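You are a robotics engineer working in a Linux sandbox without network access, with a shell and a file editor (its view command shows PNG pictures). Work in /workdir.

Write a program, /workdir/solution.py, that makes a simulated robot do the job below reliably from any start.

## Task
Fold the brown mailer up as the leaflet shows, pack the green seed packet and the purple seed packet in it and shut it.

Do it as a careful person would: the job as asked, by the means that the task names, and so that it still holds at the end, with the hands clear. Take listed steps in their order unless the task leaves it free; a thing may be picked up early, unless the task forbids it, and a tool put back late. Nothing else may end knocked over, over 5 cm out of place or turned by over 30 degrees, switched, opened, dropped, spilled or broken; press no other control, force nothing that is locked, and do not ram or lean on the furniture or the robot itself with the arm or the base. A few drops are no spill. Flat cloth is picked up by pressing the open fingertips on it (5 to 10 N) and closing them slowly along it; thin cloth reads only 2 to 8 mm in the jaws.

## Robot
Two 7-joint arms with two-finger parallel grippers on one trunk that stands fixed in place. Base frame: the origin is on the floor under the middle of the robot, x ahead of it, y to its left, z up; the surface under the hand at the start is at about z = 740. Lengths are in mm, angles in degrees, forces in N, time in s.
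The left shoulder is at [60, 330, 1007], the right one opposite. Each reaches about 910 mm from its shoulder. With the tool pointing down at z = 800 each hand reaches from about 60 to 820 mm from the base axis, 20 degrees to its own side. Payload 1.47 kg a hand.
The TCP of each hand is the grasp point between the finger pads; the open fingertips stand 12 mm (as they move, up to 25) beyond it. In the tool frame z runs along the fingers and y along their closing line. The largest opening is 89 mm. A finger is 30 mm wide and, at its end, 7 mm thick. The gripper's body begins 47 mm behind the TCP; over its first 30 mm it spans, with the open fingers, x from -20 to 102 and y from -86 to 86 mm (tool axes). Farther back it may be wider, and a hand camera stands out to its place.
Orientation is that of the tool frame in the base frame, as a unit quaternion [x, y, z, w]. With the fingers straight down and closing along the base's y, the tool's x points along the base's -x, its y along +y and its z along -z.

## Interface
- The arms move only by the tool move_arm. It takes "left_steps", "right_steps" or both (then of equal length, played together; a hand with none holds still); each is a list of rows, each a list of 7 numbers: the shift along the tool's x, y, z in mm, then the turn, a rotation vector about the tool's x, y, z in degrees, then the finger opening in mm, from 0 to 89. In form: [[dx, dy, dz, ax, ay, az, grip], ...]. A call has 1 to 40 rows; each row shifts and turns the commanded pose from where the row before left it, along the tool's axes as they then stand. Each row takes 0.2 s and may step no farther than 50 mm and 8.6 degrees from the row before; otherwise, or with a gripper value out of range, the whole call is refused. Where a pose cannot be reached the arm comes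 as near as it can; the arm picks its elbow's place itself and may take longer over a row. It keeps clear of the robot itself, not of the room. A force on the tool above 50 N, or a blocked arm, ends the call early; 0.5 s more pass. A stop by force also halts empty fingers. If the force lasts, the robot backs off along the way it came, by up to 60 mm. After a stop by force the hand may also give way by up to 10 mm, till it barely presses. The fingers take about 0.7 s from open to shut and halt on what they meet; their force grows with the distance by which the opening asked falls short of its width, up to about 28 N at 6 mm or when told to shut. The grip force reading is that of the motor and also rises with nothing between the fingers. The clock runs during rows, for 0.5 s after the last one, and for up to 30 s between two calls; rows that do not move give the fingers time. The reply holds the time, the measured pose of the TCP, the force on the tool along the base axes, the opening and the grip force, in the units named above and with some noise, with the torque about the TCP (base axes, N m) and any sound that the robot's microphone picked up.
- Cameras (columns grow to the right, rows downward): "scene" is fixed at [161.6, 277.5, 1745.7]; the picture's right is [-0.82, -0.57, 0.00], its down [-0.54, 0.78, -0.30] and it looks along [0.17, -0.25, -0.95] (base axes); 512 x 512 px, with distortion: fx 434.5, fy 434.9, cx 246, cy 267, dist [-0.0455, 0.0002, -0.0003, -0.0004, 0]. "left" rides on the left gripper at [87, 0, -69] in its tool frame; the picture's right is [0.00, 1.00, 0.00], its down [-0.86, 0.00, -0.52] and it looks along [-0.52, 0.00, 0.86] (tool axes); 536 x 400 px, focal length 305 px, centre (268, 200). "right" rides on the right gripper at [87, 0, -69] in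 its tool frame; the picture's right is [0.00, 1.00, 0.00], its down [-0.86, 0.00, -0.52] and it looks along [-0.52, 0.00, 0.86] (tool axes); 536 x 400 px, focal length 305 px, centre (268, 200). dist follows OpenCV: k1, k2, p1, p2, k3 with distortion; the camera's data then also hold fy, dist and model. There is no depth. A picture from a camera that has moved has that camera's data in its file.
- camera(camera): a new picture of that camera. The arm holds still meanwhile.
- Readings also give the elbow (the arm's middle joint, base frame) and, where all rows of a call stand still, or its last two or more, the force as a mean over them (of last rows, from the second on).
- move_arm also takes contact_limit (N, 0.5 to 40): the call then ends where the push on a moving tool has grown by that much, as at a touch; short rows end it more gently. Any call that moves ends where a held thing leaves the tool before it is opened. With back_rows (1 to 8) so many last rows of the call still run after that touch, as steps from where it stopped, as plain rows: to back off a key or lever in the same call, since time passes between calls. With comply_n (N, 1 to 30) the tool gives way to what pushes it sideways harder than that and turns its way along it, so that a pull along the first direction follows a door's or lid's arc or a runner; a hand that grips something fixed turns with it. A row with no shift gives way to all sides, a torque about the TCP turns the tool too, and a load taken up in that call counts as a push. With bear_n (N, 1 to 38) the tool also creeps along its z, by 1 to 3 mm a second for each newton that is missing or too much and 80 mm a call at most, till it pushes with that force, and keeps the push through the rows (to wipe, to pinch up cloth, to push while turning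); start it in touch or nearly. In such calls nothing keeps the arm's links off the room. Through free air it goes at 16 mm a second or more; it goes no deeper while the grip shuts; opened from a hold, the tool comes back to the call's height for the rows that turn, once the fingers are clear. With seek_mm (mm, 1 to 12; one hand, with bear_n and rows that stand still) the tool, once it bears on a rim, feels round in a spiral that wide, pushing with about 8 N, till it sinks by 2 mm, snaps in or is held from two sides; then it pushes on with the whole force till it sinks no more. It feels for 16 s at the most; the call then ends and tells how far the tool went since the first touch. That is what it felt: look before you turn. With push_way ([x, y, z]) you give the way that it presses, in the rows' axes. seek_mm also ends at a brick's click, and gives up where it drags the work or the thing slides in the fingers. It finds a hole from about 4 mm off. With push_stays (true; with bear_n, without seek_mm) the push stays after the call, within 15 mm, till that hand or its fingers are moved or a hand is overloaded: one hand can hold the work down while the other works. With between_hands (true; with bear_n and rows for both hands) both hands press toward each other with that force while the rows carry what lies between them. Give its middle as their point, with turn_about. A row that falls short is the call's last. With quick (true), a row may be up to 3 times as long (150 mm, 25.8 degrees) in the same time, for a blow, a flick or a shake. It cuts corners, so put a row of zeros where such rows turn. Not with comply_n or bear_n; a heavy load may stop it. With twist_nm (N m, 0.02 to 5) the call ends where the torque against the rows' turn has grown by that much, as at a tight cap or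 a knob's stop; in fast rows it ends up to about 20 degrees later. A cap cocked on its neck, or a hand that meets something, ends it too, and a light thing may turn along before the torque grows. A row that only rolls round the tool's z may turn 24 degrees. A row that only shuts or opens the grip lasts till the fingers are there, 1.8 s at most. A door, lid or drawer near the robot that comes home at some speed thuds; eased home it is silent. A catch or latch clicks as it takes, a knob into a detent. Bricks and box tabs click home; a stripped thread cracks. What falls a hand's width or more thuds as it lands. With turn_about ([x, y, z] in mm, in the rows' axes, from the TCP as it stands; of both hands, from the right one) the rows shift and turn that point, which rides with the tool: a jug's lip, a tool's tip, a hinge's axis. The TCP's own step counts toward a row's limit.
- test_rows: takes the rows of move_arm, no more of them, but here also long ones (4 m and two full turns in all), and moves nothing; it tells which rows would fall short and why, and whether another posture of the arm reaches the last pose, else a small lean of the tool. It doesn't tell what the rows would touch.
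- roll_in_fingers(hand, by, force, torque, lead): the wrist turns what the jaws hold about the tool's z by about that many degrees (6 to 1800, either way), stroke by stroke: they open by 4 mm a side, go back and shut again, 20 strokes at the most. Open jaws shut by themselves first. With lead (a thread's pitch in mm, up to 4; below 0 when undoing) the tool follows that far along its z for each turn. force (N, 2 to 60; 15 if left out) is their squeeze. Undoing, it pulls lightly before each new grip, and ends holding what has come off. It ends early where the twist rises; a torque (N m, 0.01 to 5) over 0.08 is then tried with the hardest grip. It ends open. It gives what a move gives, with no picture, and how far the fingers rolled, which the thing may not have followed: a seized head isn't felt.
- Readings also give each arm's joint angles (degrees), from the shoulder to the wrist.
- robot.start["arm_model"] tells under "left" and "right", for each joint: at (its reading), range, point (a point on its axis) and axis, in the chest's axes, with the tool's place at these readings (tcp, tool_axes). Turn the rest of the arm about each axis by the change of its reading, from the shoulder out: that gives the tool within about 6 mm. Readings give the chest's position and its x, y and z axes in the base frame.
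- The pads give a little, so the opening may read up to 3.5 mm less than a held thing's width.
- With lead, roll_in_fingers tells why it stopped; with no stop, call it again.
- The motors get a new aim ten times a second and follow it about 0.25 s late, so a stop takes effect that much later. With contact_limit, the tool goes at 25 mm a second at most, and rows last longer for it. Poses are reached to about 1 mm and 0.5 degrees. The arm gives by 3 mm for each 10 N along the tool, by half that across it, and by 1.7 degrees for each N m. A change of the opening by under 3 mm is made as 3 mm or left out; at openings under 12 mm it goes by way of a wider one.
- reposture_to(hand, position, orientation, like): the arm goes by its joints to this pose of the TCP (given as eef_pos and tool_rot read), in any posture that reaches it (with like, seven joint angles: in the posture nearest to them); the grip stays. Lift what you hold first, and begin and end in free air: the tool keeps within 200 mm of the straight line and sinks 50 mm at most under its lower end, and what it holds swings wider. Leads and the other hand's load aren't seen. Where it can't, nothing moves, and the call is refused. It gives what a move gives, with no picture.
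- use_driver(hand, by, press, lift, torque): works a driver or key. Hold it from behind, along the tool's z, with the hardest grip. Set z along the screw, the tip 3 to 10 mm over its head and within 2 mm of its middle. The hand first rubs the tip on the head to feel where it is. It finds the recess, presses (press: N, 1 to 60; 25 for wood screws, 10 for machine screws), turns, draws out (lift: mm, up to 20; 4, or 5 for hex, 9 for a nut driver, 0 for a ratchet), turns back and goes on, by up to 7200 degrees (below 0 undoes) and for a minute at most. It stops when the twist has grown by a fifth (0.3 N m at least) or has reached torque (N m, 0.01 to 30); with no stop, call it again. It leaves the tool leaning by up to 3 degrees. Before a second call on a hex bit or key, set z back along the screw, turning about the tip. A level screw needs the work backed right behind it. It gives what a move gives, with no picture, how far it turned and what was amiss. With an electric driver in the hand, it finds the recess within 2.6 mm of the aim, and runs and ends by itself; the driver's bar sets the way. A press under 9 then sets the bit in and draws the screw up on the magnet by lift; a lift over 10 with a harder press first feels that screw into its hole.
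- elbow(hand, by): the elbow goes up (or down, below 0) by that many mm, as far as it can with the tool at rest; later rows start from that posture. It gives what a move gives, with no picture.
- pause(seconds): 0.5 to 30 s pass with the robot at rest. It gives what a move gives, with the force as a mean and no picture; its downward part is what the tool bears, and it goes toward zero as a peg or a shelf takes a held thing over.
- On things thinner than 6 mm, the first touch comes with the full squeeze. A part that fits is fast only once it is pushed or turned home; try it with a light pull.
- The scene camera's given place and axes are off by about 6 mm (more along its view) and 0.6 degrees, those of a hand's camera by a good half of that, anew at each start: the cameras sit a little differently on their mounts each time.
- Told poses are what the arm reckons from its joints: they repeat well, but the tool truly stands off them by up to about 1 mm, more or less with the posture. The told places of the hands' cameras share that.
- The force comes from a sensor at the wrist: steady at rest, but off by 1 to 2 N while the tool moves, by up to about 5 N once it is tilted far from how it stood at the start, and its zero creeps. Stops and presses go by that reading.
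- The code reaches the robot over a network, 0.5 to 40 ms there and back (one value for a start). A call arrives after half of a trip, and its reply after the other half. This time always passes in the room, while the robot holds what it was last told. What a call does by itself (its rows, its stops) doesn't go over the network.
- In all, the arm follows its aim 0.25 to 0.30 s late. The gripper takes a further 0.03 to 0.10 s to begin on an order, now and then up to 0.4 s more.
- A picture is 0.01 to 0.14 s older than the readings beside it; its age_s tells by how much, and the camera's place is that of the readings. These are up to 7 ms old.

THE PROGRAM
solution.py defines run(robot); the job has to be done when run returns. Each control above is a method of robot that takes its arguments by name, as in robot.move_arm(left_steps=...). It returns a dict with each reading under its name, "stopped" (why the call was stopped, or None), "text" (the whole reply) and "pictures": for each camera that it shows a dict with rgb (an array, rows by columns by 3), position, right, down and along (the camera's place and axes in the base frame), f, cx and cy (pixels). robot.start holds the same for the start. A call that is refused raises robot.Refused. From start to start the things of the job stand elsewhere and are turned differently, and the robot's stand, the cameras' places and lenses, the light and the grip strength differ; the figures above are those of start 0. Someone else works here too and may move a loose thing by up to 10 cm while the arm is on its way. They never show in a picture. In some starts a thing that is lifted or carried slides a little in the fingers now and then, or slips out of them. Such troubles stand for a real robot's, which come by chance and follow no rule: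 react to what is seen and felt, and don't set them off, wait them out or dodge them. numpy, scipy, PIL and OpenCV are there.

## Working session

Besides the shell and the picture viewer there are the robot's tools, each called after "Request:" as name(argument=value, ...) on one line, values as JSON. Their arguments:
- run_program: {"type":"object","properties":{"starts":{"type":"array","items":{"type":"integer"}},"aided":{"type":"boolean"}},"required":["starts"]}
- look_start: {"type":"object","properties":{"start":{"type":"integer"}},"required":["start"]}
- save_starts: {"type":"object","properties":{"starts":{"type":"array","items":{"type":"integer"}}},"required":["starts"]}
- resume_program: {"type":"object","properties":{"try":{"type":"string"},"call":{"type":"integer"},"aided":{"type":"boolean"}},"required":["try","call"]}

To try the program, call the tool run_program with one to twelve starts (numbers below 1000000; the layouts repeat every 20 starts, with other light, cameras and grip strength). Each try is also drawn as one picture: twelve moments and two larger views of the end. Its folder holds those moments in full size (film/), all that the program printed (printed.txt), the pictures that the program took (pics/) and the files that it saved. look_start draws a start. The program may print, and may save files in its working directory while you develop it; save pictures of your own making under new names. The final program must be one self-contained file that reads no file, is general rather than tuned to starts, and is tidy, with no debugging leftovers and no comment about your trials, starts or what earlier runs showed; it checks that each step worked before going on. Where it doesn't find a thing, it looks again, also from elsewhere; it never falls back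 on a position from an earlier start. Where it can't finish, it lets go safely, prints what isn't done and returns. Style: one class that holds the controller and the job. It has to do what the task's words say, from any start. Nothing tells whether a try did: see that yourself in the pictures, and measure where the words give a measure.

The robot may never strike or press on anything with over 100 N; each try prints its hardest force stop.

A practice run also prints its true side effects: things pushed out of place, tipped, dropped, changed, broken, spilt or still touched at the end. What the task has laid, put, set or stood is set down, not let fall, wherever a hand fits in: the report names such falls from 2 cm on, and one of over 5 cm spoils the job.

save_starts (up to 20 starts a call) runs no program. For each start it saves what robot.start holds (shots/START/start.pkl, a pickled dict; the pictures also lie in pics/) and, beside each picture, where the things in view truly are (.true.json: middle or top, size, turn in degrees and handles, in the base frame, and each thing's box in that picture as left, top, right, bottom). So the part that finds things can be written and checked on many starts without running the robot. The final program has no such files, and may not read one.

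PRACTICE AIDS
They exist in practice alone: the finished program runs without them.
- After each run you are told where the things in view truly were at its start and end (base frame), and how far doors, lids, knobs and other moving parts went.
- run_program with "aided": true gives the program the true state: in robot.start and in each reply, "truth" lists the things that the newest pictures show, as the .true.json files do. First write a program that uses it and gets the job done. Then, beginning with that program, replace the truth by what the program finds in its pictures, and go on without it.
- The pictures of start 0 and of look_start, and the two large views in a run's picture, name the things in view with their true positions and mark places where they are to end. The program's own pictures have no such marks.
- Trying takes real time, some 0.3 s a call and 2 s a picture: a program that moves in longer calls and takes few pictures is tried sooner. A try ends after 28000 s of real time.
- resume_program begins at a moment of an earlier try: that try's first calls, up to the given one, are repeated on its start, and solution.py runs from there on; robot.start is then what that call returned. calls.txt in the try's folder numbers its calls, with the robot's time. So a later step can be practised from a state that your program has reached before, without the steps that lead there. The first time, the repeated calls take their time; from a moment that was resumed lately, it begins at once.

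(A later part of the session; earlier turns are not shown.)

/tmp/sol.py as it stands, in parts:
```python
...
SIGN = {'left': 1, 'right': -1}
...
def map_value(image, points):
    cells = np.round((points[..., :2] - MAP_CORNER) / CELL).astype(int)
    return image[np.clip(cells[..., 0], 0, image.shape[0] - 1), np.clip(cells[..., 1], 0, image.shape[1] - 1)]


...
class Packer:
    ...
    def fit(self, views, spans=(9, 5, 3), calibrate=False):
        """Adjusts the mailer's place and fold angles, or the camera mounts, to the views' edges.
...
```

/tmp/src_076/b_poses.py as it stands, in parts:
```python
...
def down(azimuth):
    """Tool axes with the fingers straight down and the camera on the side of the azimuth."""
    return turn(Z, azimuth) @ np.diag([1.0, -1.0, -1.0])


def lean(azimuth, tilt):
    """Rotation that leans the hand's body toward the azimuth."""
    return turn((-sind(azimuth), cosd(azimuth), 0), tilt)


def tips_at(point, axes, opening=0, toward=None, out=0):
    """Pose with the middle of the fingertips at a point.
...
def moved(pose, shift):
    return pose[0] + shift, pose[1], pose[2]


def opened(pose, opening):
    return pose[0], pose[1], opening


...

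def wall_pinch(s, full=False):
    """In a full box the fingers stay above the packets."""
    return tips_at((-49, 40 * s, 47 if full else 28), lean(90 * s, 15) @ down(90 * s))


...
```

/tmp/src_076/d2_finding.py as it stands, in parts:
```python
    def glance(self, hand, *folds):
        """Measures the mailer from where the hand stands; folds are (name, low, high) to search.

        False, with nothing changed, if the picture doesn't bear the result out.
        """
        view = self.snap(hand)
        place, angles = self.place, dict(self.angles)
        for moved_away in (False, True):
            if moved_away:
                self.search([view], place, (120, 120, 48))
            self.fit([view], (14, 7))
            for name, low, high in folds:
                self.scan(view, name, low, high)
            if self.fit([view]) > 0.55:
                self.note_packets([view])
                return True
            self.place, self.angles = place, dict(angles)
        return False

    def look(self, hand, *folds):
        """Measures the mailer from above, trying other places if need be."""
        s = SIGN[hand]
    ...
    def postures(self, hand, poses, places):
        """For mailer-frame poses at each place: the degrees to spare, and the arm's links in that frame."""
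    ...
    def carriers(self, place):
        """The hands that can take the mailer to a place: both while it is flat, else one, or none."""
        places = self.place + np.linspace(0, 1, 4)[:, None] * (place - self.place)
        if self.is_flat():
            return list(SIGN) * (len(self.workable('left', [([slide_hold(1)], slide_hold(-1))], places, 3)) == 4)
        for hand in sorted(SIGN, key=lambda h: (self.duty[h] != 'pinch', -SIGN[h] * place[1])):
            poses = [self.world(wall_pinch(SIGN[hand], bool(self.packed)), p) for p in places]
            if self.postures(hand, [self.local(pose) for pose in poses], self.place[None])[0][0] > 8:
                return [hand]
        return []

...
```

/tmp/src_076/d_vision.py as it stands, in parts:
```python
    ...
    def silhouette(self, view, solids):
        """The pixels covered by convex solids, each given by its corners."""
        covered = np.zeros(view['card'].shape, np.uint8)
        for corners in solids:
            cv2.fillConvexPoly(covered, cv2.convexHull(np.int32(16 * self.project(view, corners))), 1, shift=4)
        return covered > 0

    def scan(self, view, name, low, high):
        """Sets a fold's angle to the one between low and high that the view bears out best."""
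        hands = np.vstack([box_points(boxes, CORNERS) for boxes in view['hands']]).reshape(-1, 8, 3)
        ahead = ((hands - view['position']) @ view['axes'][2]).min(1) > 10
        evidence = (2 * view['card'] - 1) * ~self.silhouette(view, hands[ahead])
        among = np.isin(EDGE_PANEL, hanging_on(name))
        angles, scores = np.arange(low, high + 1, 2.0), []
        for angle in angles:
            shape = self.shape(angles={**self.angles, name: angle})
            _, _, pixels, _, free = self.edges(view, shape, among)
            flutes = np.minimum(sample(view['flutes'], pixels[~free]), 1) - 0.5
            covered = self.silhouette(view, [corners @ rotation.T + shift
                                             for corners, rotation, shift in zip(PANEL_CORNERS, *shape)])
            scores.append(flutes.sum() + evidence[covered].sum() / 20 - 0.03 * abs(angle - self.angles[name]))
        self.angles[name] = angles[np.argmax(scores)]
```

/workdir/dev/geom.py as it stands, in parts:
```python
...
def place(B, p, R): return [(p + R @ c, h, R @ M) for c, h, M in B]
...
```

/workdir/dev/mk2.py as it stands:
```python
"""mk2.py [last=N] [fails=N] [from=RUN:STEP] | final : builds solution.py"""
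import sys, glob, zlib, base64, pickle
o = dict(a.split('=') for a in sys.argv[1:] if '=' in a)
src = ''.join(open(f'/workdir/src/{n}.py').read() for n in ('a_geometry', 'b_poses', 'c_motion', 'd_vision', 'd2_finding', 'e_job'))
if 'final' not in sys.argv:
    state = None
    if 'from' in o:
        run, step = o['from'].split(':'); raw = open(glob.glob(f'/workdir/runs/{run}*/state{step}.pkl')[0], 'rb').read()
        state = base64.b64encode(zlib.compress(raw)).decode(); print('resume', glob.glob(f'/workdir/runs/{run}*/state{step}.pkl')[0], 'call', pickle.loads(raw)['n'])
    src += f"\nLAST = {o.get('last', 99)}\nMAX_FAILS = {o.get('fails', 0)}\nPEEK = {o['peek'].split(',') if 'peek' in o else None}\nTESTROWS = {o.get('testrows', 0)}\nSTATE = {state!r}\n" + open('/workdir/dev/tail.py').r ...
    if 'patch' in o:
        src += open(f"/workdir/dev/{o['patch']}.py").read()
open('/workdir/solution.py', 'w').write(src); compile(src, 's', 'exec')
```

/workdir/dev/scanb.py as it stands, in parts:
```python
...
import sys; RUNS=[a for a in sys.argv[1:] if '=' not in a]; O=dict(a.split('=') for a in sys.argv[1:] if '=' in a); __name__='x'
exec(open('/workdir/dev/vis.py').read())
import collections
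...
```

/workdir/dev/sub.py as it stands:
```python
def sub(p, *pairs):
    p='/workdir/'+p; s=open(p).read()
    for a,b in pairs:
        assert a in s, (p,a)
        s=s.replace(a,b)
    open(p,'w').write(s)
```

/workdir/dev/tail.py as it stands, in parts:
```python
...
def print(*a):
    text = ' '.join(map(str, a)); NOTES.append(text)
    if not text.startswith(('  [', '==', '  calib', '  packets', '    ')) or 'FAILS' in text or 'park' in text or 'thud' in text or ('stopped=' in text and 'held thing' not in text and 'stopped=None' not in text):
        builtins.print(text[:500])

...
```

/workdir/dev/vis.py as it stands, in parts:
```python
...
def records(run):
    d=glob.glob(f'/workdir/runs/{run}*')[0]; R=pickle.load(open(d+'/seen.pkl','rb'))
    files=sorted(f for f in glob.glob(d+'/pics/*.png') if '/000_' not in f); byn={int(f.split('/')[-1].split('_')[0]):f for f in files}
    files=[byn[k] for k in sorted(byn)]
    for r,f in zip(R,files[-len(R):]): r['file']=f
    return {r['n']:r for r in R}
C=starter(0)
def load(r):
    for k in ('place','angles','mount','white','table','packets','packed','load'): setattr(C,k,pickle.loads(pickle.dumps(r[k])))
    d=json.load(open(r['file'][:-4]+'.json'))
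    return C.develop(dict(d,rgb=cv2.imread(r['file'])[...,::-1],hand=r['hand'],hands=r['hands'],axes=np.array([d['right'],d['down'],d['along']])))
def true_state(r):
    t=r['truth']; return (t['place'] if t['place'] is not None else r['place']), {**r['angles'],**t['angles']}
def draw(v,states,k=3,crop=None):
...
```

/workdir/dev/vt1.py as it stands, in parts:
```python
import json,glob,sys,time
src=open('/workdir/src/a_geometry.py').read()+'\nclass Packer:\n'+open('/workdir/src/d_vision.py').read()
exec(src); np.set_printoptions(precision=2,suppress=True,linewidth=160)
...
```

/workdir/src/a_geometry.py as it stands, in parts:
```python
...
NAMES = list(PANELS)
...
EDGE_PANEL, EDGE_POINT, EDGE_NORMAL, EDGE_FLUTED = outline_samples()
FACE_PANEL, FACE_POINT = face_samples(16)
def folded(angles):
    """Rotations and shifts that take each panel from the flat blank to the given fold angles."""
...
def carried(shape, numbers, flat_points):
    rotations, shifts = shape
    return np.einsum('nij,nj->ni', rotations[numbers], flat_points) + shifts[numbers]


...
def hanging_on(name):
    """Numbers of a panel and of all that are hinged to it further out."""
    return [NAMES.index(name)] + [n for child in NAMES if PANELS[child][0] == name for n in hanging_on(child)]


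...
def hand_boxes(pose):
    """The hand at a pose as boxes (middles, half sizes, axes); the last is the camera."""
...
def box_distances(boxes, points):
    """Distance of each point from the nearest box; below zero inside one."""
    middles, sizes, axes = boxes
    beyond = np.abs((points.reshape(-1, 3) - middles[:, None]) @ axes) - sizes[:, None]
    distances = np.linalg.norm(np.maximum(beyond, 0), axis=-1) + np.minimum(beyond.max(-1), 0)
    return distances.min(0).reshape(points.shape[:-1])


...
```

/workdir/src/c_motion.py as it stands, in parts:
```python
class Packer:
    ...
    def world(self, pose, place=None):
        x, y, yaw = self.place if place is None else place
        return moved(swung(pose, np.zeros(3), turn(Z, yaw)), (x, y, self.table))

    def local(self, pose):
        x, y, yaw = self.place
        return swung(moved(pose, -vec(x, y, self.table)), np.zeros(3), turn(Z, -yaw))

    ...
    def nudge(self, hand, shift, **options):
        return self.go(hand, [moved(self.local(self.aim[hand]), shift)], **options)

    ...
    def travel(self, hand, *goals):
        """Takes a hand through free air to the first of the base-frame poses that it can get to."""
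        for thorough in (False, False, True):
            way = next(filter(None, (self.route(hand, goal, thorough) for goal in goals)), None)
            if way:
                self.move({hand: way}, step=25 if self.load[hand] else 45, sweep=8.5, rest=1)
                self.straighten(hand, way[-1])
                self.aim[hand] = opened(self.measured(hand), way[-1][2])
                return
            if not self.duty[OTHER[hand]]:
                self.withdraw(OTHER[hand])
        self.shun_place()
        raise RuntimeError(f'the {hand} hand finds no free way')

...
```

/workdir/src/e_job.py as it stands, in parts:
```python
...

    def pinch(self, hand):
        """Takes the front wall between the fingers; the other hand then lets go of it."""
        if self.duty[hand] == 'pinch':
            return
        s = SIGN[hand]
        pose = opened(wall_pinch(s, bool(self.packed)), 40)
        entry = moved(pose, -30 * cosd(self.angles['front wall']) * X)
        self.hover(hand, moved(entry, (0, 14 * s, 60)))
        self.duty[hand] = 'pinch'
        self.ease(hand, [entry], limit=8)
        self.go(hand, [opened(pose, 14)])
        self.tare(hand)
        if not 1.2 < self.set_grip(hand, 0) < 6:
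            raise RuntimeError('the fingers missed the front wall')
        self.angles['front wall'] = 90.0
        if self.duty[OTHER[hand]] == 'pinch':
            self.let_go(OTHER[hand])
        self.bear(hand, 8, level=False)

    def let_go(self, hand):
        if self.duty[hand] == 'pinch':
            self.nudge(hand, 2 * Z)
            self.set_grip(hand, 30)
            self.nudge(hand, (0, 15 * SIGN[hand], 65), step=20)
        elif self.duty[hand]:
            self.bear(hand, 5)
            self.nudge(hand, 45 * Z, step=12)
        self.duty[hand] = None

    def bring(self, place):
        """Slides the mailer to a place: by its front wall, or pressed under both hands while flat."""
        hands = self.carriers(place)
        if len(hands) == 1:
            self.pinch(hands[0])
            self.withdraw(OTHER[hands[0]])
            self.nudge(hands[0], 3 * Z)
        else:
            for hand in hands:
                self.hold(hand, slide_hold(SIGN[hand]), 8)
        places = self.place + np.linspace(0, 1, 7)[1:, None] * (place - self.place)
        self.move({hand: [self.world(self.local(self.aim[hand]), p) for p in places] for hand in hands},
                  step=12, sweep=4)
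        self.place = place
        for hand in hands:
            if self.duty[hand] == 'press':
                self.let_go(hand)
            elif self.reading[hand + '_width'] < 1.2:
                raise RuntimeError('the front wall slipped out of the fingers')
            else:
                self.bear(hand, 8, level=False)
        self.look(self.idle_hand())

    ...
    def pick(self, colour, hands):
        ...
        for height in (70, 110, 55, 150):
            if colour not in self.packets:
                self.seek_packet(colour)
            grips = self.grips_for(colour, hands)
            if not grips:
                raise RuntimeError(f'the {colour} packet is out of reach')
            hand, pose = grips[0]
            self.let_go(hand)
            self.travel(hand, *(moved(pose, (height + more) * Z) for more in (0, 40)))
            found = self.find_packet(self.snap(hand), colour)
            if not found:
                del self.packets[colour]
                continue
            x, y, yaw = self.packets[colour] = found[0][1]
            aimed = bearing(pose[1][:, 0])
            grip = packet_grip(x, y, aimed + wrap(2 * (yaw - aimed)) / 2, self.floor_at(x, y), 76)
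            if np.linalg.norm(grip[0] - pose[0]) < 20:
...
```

View /tmp/m.png

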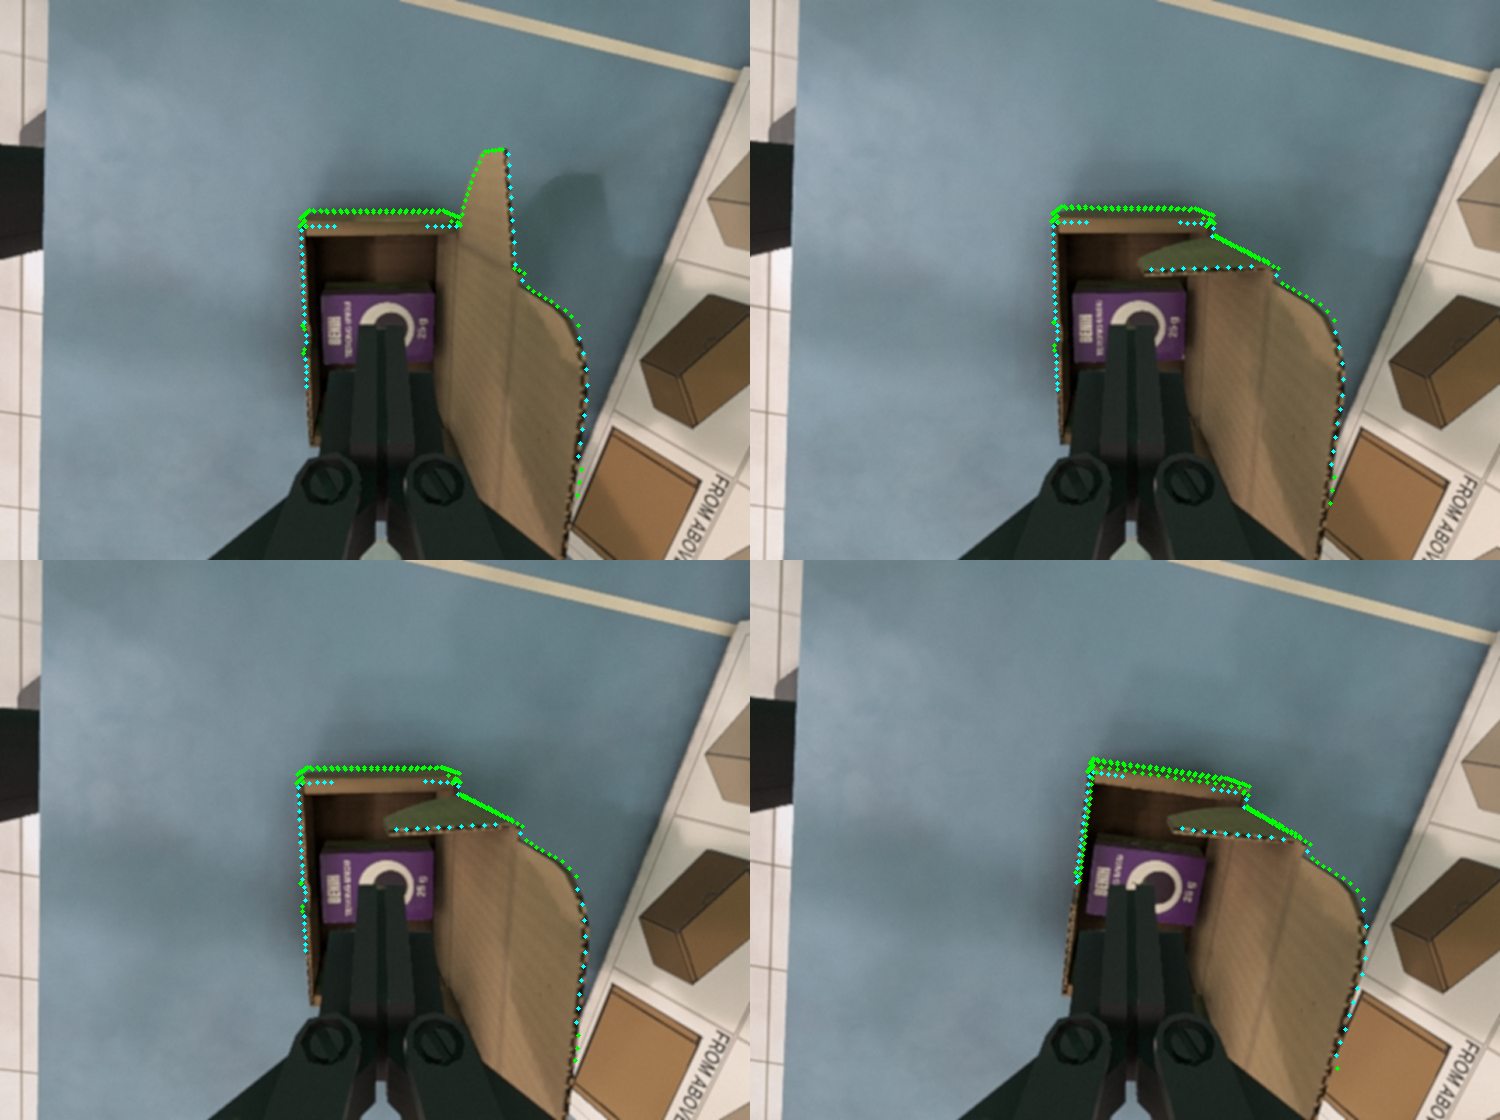

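```bash
cd /workdir; python - <<'E'
exec(open('/workdir/dev/sub.py').read())
sub('dev/vis.py',
("""    for r,f in zip(R,files[-len(R):]): r['file']=f
""","""    st=sorted(glob.glob(d+'/state*.pkl')); st=pickle.load(open(st[0],'rb')) if st else None
    for r,f in zip(R,files[-len(R):]): r['file']=f; r['st']=st
"""),
("""    d=json.load(open(r['file'][:-4]+'.json'))
""","""    d=json.load(open(r['file'][:-4]+'.json'))
    if r['st']: C.blocked,C.support,C.heights=r['st']['blocked'],r['st']['support'],r['st']['heights']
    else: C.blocked=np.zeros_like(C.blocked); C.support=~C.blocked
"""))
E
R=$(ls runs | grep -E '^07[67]_'); time python dev/scanb.py $R v=1 2>&1 | tail -20
python - <<'E'
exec(open('/workdir/dev/sub.py').read())
sub('src/d_vision.py',
('''    def scan(self, view, name, low, high):''','''    def backed_by_table(self, view):
        """The pixels behind which there is bare table, and so nothing else that looks like card."""
        rows, columns = np.indices(view['card'].shape)
        rays = np.dstack([columns - view['cx'], rows - view['cy'], np.full(rows.shape, view['f'])]) @ view['axes']
        ends = view['position'] + rays * (self.table - view['position'][2]) / np.minimum(rays[..., 2:], -1)
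        return map_value(self.support & ~self.blocked, ends)

    def scan(self, view, name, low, high):'''),
('''        evidence = (2 * view['card'] - 1) * ~self.silhouette(view, hands[ahead])
''','''        evidence = np.where(view['card'], self.backed_by_table(view), -1) * ~self.silhouette(view, hands[ahead])
'''))
E
time python dev/scanb.py $R v=1 2>&1 | tail -20
```

```text
076_start200 697 flap prior 66 got 59 true 65 
076_start200 717 lid prior 90 got 85 true 92 
076_start200 717 lid prior 90 got 85 true 92 
076_start201 772 lid prior 90 got 85 true 92 
076_start201 772 lid prior 90 got 85 true 92 
076_start219 697 lid prior 90 got 85 true 92 
076_start219 697 lid prior 90 got 85 true 92 
077_start206 693 lid prior 90 got 85 true 92 
077_start206 693 lid prior 90 got 85 true 92 
077_start210 670 lid prior -3 got -11 true 1 
077_start210 670 lid prior -3 got -11 true 1 
077_start210 681 lid prior 2 got -13 true 2 
077_start210 681 lid prior 2 got -13 true 2 
None front wall 0/26 0.4 | back wall 0/39 1.3 | front ear 0/78 0.5 | back ear 0/52 0.7 | lid 12/74 1.2 | wing 0/13 1.0 | flap 1/48 2.0 | wall 0/8 1.2
076_start200 697 flap prior 66 got 59 true 65 
076_start200 717 lid prior 90 got 85 true 92 
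076_start200 717 lid prior 90 got 85 true 92 
076_start201 772 lid prior 90 got 85 true 92 
076_start201 772 lid prior 90 got 85 true 92 
076_start219 697 lid prior 90 got 85 true 92 
076_start219 697 lid prior 90 got 85 true 92 
077_start206 693 lid prior 90 got 85 true 92 
077_start206 693 lid prior 90 got 85 true 92 
None front wall 0/26 0.4 | back wall 0/39 1.3 | front ear 0/78 0.5 | back ear 0/52 0.7 | lid 8/74 1.0 | wing 0/13 1.0 | flap 1/48 2.0 | wall 0/8 1.2
real	1m16.410s
user	1m15.955s
sys	0m0.140s

real	1m23.488s
user	1m21.542s
sys	0m0.561s
```

```bash
cd /workdir; cat > /tmp/t.py <<'E'
import sys; sys.argv=['x']; __name__='x'
exec(open('/workdir/dev/vis.py').read())
R=records('077_start210'); r=R[650]; print(r['folds'],r['angles']['lid'],r['angles']['left wing'],r['truth']['angles'].get('lid'))
for old in (1,0):
    v=load(r); C.snap=lambda h:v; C.note_packets=lambda x:None
    if old: C.backed_by_table=lambda v: 1
    else: del C.backed_by_table
    C.fit([v],(14,7)); print(C.place,C.angles['lid'])
    for f in r['folds']: C.scan(v,*f); print(f,C.angles[f[0]])
    print(C.fit([v]),C.angles['lid'])
E
python /tmp/t.py
```

```text
(('lid', -30, 30), ('left wing', 0, 120)) -1.934862714752342 93.0 -1.4
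[555.5  40.1  11.9] -2.284943651928235
('lid', -30, 30) -2.0
('left wing', 0, 120) 96.0
0.8813559322033898 -2.3930539336193277
[555.5  40.1  11.9] -2.284943651928235
('lid', -30, 30) -2.0
('left wing', 0, 120) 96.0
0.8813559322033898 -2.3930539336193277
```

```bash
cd /workdir; python - <<'E'
exec(open('/workdir/dev/sub.py').read())
sub('dev/vis.py',
("""st=sorted(glob.glob(d+'/state*.pkl')); st=pickle.load(open(st[0],'rb')) if st else None""","""st=sorted((pickle.load(open(f,'rb')) for f in glob.glob(d+'/state*.pkl')),key=lambda s:s['n'])"""),
("""r['st']=st
""","""r['st']=([s for s in st if s['n']<r['n']] or [None])[-1]
"""),
("""    if r['st']: C.blocked""","""    C.locked=set((r['st'] or {}).get('locked',{'left rim','right rim'}))
    if r['st']: C.blocked"""))
E
python /tmp/t.py
```

```text
(('lid', -30, 30), ('left wing', 0, 120)) -1.934862714752342 93.0 -1.4
[555.2  39.9  11.9] -2.0338307647226506
('lid', -30, 30) -20.0
('left wing', 0, 120) 92.0
0.5555555555555556 -19.41065270749369
[555.2  39.9  11.9] -2.0338307647226506
('lid', -30, 30) -2.0
('left wing', 0, 120) 94.0
0.8870056497175142 -2.1020512206610125
```

```bash
cd /workdir; cat > /tmp/t.py <<'E'
exec(open('/workdir/src/a_geometry.py').read()); exec(open('/workdir/src/b_poses.py').read())
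A={n:90. for n in NAMES}; A.update({'base':0,'lid':0,'flap':0,'left wing':96,'right wing':96})
for lid,flap in ((0,0),(9,0),(0,66),(9,66),(-40,66)):
  A['lid'],A['flap']=lid,flap
  sh=folded(A); nums=np.r_[EDGE_PANEL,FACE_PANEL]; pts=carried(sh,nums,np.vstack([EDGE_POINT,FACE_POINT]))
  keep=np.isin(nums,hanging_on('lid'))
  out=[]
  for v,tilt,f in ((40,15,0),(15,15,0),(0,15,0),(0,5,0),(15,5,0),(30,15,20),(15,15,20),(10,10,15)):
    pose=opened(tips_at((-49,v,47),lean(90,tilt)@lean(180,f)@down(90)),40)
    d=min(box_distances(hand_boxes(p),pts[keep]).min() for p in [moved(pose,h*Z) for h in (0,20,40,60)]+[opened(pose,0),opened(pose,30)])
    out.append(f'{v},{tilt},{f}:{d:.0f}')
  print(lid,flap,*out)
E
python /tmp/t.py
```

```text
0 0 40,15,0:-6 15,15,0:-3 0,15,0:9 0,5,0:25 15,5,0:10 30,15,20:6 15,15,20:18 10,10,15:20
9 0 40,15,0:-8 15,15,0:-4 0,15,0:11 0,5,0:11 15,5,0:11 30,15,20:4 15,15,20:15 10,10,15:12
0 66 40,15,0:-6 15,15,0:-6 0,15,0:-6 0,5,0:-5 15,5,0:-5 30,15,20:6 15,15,20:10 10,10,15:5
9 66 40,15,0:-11 15,15,0:-16 0,15,0:-17 0,5,0:-15 15,5,0:-15 30,15,20:-3 15,15,20:-5 10,10,15:-3
-40 66 40,15,0:16 15,15,0:28 0,15,0:37 0,5,0:44 15,5,0:37 30,15,20:44 15,15,20:48 10,10,15:48
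```

```bash
cd /workdir; python - <<'E'
exec(open('/workdir/dev/sub.py').read())
sub('src/b_poses.py',
('''def wall_pinch(s, full=False):
    """In a full box the fingers stay above the packets."""
    return tips_at((-49, 40 * s, 47 if full else 28), lean(90 * s, 15) @ down(90 * s))
''','''def wall_pinch(s, full=False, winged=False):
    """In a full box the fingers stay above the packets; beside a folded wing, in the middle."""
    v, tilt = (0, 5) if winged else (40, 15)
    return tips_at((-49, v * s, 47 if full else 28), lean(90 * s, tilt) @ down(90 * s))
'''))
sub('src/e_job.py',
('''    def pinch(self, hand):
''','''    def wall_grip(self, hand):
        return wall_pinch(SIGN[hand], bool(self.packed), self.angles[f'{hand} wing'] > 45)

    def pinch(self, hand):
'''),
('''        s = SIGN[hand]
        pose = opened(wall_pinch(s, bool(self.packed)), 40)
''','''        pose = opened(self.wall_grip(hand), 40)
'''),
('''moved(entry, (0, 14 * s, 60)))''','''moved(entry, -62 * pose[1][:, 2]))'''),
('''            self.nudge(hand, (0, 15 * SIGN[hand], 65), step=20)
''','''            self.nudge(hand, -67 * self.wall_grip(hand)[1][:, 2], step=20)
'''),
('''            self.let_go(hand)
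            self.travel(hand, *(moved(pose, (height''','''            self.travel(hand, *(moved(pose, (height'''))
sub('src/c_motion.py',
('''        for thorough in (False, False, True):
''','''        self.let_go(hand)
        for thorough in (False, False, True):
'''))
sub('src/d2_finding.py',
('''        for hand in sorted(SIGN, key=lambda h: (self.duty[h] != 'pinch', -SIGN[h] * place[1])):
            poses = [self.world(wall_pinch(SIGN[hand], bool(self.packed)), p) for p in places]
            if self.postures(hand, [self.local(pose) for pose in poses], self.place[None])[0][0] > 8:
''','''        for hand in sorted(SIGN, key=lambda h: (self.duty[h] != 'pinch', self.angles[f'{h} wing'] > 45,
                                                -SIGN[h] * place[1])):
            poses = [self.local(self.world(self.wall_grip(hand), p)) for p in places]
            if self.postures(hand, poses, self.place[None])[0][0] > 8:
'''),
('''            self.fit([view], (14, 7))
            for name, low, high in folds:
                self.scan(view, name, low, high)
            if self.fit([view]) > 0.55:
''','''            self.fit([view], (14, 7))
            unscanned = self.place, dict(self.angles)
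            for name, low, high in folds:
                self.scan(view, name, low, high)
            results = [(self.fit([view]), self.place, self.angles)]
            if folds:
                self.place, self.angles = unscanned
                results.append((self.fit([view]) - 0.12, self.place, self.angles))
            quality, self.place, self.angles = max(results, key=lambda result: result[0])
            if quality > 0.55:
'''))
E
R=$(ls runs | grep -E '^07[67]_'); time python dev/scanb.py $R v=1 2>&1 | tail -20
```

```text
077_start202 720 lid prior 90 got 85 true 92 
077_start202 720 lid prior 90 got 85 true 92 
None front wall 0/26 0.4 | back wall 0/39 1.3 | front ear 0/78 0.6 | back ear 0/52 0.7 | lid 2/74 1.4 | wing 0/13 0.8 | flap 0/48 2.1 | wall 0/8 1.2
real	1m18.196s
user	1m17.568s
sys	0m0.666s
```

```bash
cd /workdir; R=$(for d in runs/06[4-9]_* runs/070_* runs/07[2-5]_*; do [ -f $d/seen.pkl ] && basename $d; done); timeout 550 python dev/scanb.py $R v=1 2>&1 | tail -20; python dev/mk2.py fails=5
```

```text
070_start111 262 right front ear prior 92 got 92 true 94 FAIL
070_start111 279 left front ear prior -14 got 93 true -13 
070_start111 295 left back ear prior 92 got 92 true 92 FAIL
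070_start111 295 left front ear prior 92 got 92 true 95 FAIL
070_start113 105 front wall prior 0 got 0 true 1 FAIL
070_start113 199 back wall prior 40 got 40 true 32 FAIL
070_start113 259 right front ear prior -14 got 96 true -13 
070_start113 275 right back ear prior 92 got 92 true 94 FAIL
070_start113 275 right front ear prior 92 got 92 true 96 FAIL
070_start113 306 left front ear prior -14 got 109 true -13 
070_start113 322 left back ear prior 92 got 92 true 91 FAIL
070_start113 322 left front ear prior 92 got 92 true 98 FAIL
070_start114 146 front wall prior 87 got 94 true 88 
070_start114 206 back wall prior 40 got 40 true 32 FAIL
070_start114 237 back wall prior 85 got 85 true 88 FAIL
070_start114 267 left front ear prior -14 got 93 true -13 
070_start114 283 left back ear prior 92 got 92 true 92 FAIL
070_start114 283 left front ear prior 92 got 92 true 96 FAIL
070_start114 298 right front ear prior -14 got 96 true -13 
None front wall 1/27 0.5 | back wall 5/38 1.6 | front ear 7/58 0.9 | back ear 0/36 0.6 | wall 0/16 0.7 | inner wall 10/12 10.4 | lid 2/38 1.9 | wing 0/6 0.9 | flap 5/30 1.4
```

```bash
cd /workdir; ls runs/070_start113 runs/070_start111; head -8 runs/070_start113/notes.txt | cut -c1-200; head -12 dev/dry2.py; cat > /tmp/t.py <<'E'
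import sys; sys.argv=['x']; __name__='x'
exec(open('/workdir/dev/vis.py').read())
R=records('070_start113'); r=R[259]; print(r['file'],r['folds'],r['st'] and r['st']['n'],r['place'],r['truth']['place'])
v=load(r); B=C.backed_by_table(v); cv2.imwrite('/tmp/m.png',np.hstack([v['rgb'][...,::-1],np.dstack([B*255,v['card']*255,B*0]).astype(np.uint8)]))
E
python /tmp/t.py
```

```text
runs/070_start111:
calls.txt
film
film.png
log.txt
notes.txt
pics
printed.txt
seen.pkl
solution.py
state1.pkl
state2.pkl
state3.pkl
state4.pkl
state5.pkl
state6.pkl

runs/070_start113:
calls.txt
film
film.png
log.txt
notes.txt
pics
printed.txt
seen.pkl
solution.py
state1.pkl
state2.pkl
state3.pkl
state4.pkl
state5.pkl
state6.pkl
== 0 find the mailer call 0 t=0 cpu=0
  calibrated table 740.0 [-4.1  1.3  0.4 -0.7 -0.2  0.1] [-3.2  0.2  1.5 -0.1 -0.2  0.3] q=0.94 at [366.6  72.4  10.6] err [0.6 0.4 0.6] 
  packets {'green': array([ 300.3, -214.3,   15.2]), 'purple': array([ 562.1, -177.4,   24.8])} white {'left': array([1. , 1. , 0.9]), 'right': array([1.2, 1.1, 1.1])}
== 1 fold the front wall up call 39 t=56 cpu=4
  [39] bring [366.6  72.4  10.6] -> [370.  70.   0.] by ['left', 'right']
  [43] l sees q=0.77 at [366.1  73.2  11.2] err [0.1 1.2 1.2] 
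  [71] l sees q=0.96 at [367.2  71.7   4.1] err [-0.8  0.7  0.1] 
  [75] l sees q=0.87 at [364.9  71.8   4.5] err [-3.1  0.8  0.5] 
"""dry2.py START|RUN [first step]: kinematic dry run of src with stubbed vision and forces"""
import sys, pickle, glob, time, json
sys.path.insert(0,'/workdir/dev')
src = ''.join(open(f'/workdir/src/{n}.py').read() for n in ('a_geometry', 'b_poses', 'c_motion', 'd_vision', 'd2_finding', 'e_job'))
open('/tmp/sol.py','w').write(src); exec(compile(src,'/tmp/sol.py','exec')); np.set_printoptions(precision=1, suppress=True, linewidth=200)
class Fake:
    class Refused(Exception): pass
    def __init__(s, start):
        s.start = start; s.t = 0; s.n = 0; s.warn=[]
    def attach(s, c):
        s.c = c; s.P = {h: list(c.aim[h]) for h in SIGN}; s.q = {h: vec(*s.start[h + '_joint angles']) for h in SIGN}
    def rep(s):
/workdir/runs/070_start113/pics/314_right.png (('right front ear', -50, 120), ('right back ear', -50, 120)) 245 [388.1  70.2  -0.1] [387.  70.   0.]
```

```bash
cd /workdir; ls runs/070_start113/pics/*.png | wc -l; python - <<'E'
import pickle,glob
R=pickle.load(open('/workdir/runs/070_start113/seen.pkl','rb')); print(len(R),[(r['n'],r['hand'][0]) for r in R][10:30])
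print(sorted((int(f.split('/')[-1].split('_')[0]),f.split('_')[-1][0]) for f in glob.glob('/workdir/runs/070_start113/pics/*.png'))[13:33])
E
```

```text
43
39 [(75, 'l'), (85, 'r'), (105, 'r'), (111, 'l'), (115, 'l'), (126, 'r'), (153, 'r'), (164, 'l'), (168, 'l'), (179, 'r'), (199, 'r'), (217, 'l'), (230, 'l'), (255, 'r'), (259, 'r'), (275, 'r'), (289, 'r'), (306, 'l'), (322, 'l'), (328, 'l')]
[(91, 'l'), (103, 'r'), (126, 'r'), (133, 'l'), (137, 'l'), (150, 'r'), (181, 'r'), (193, 'l'), (197, 'l'), (209, 'r'), (231, 'r'), (250, 'l'), (265, 'l'), (292, 'r'), (296, 'r'), (314, 'r'), (329, 'r'), (346, 'l'), (364, 'l'), (371, 'l')]
```

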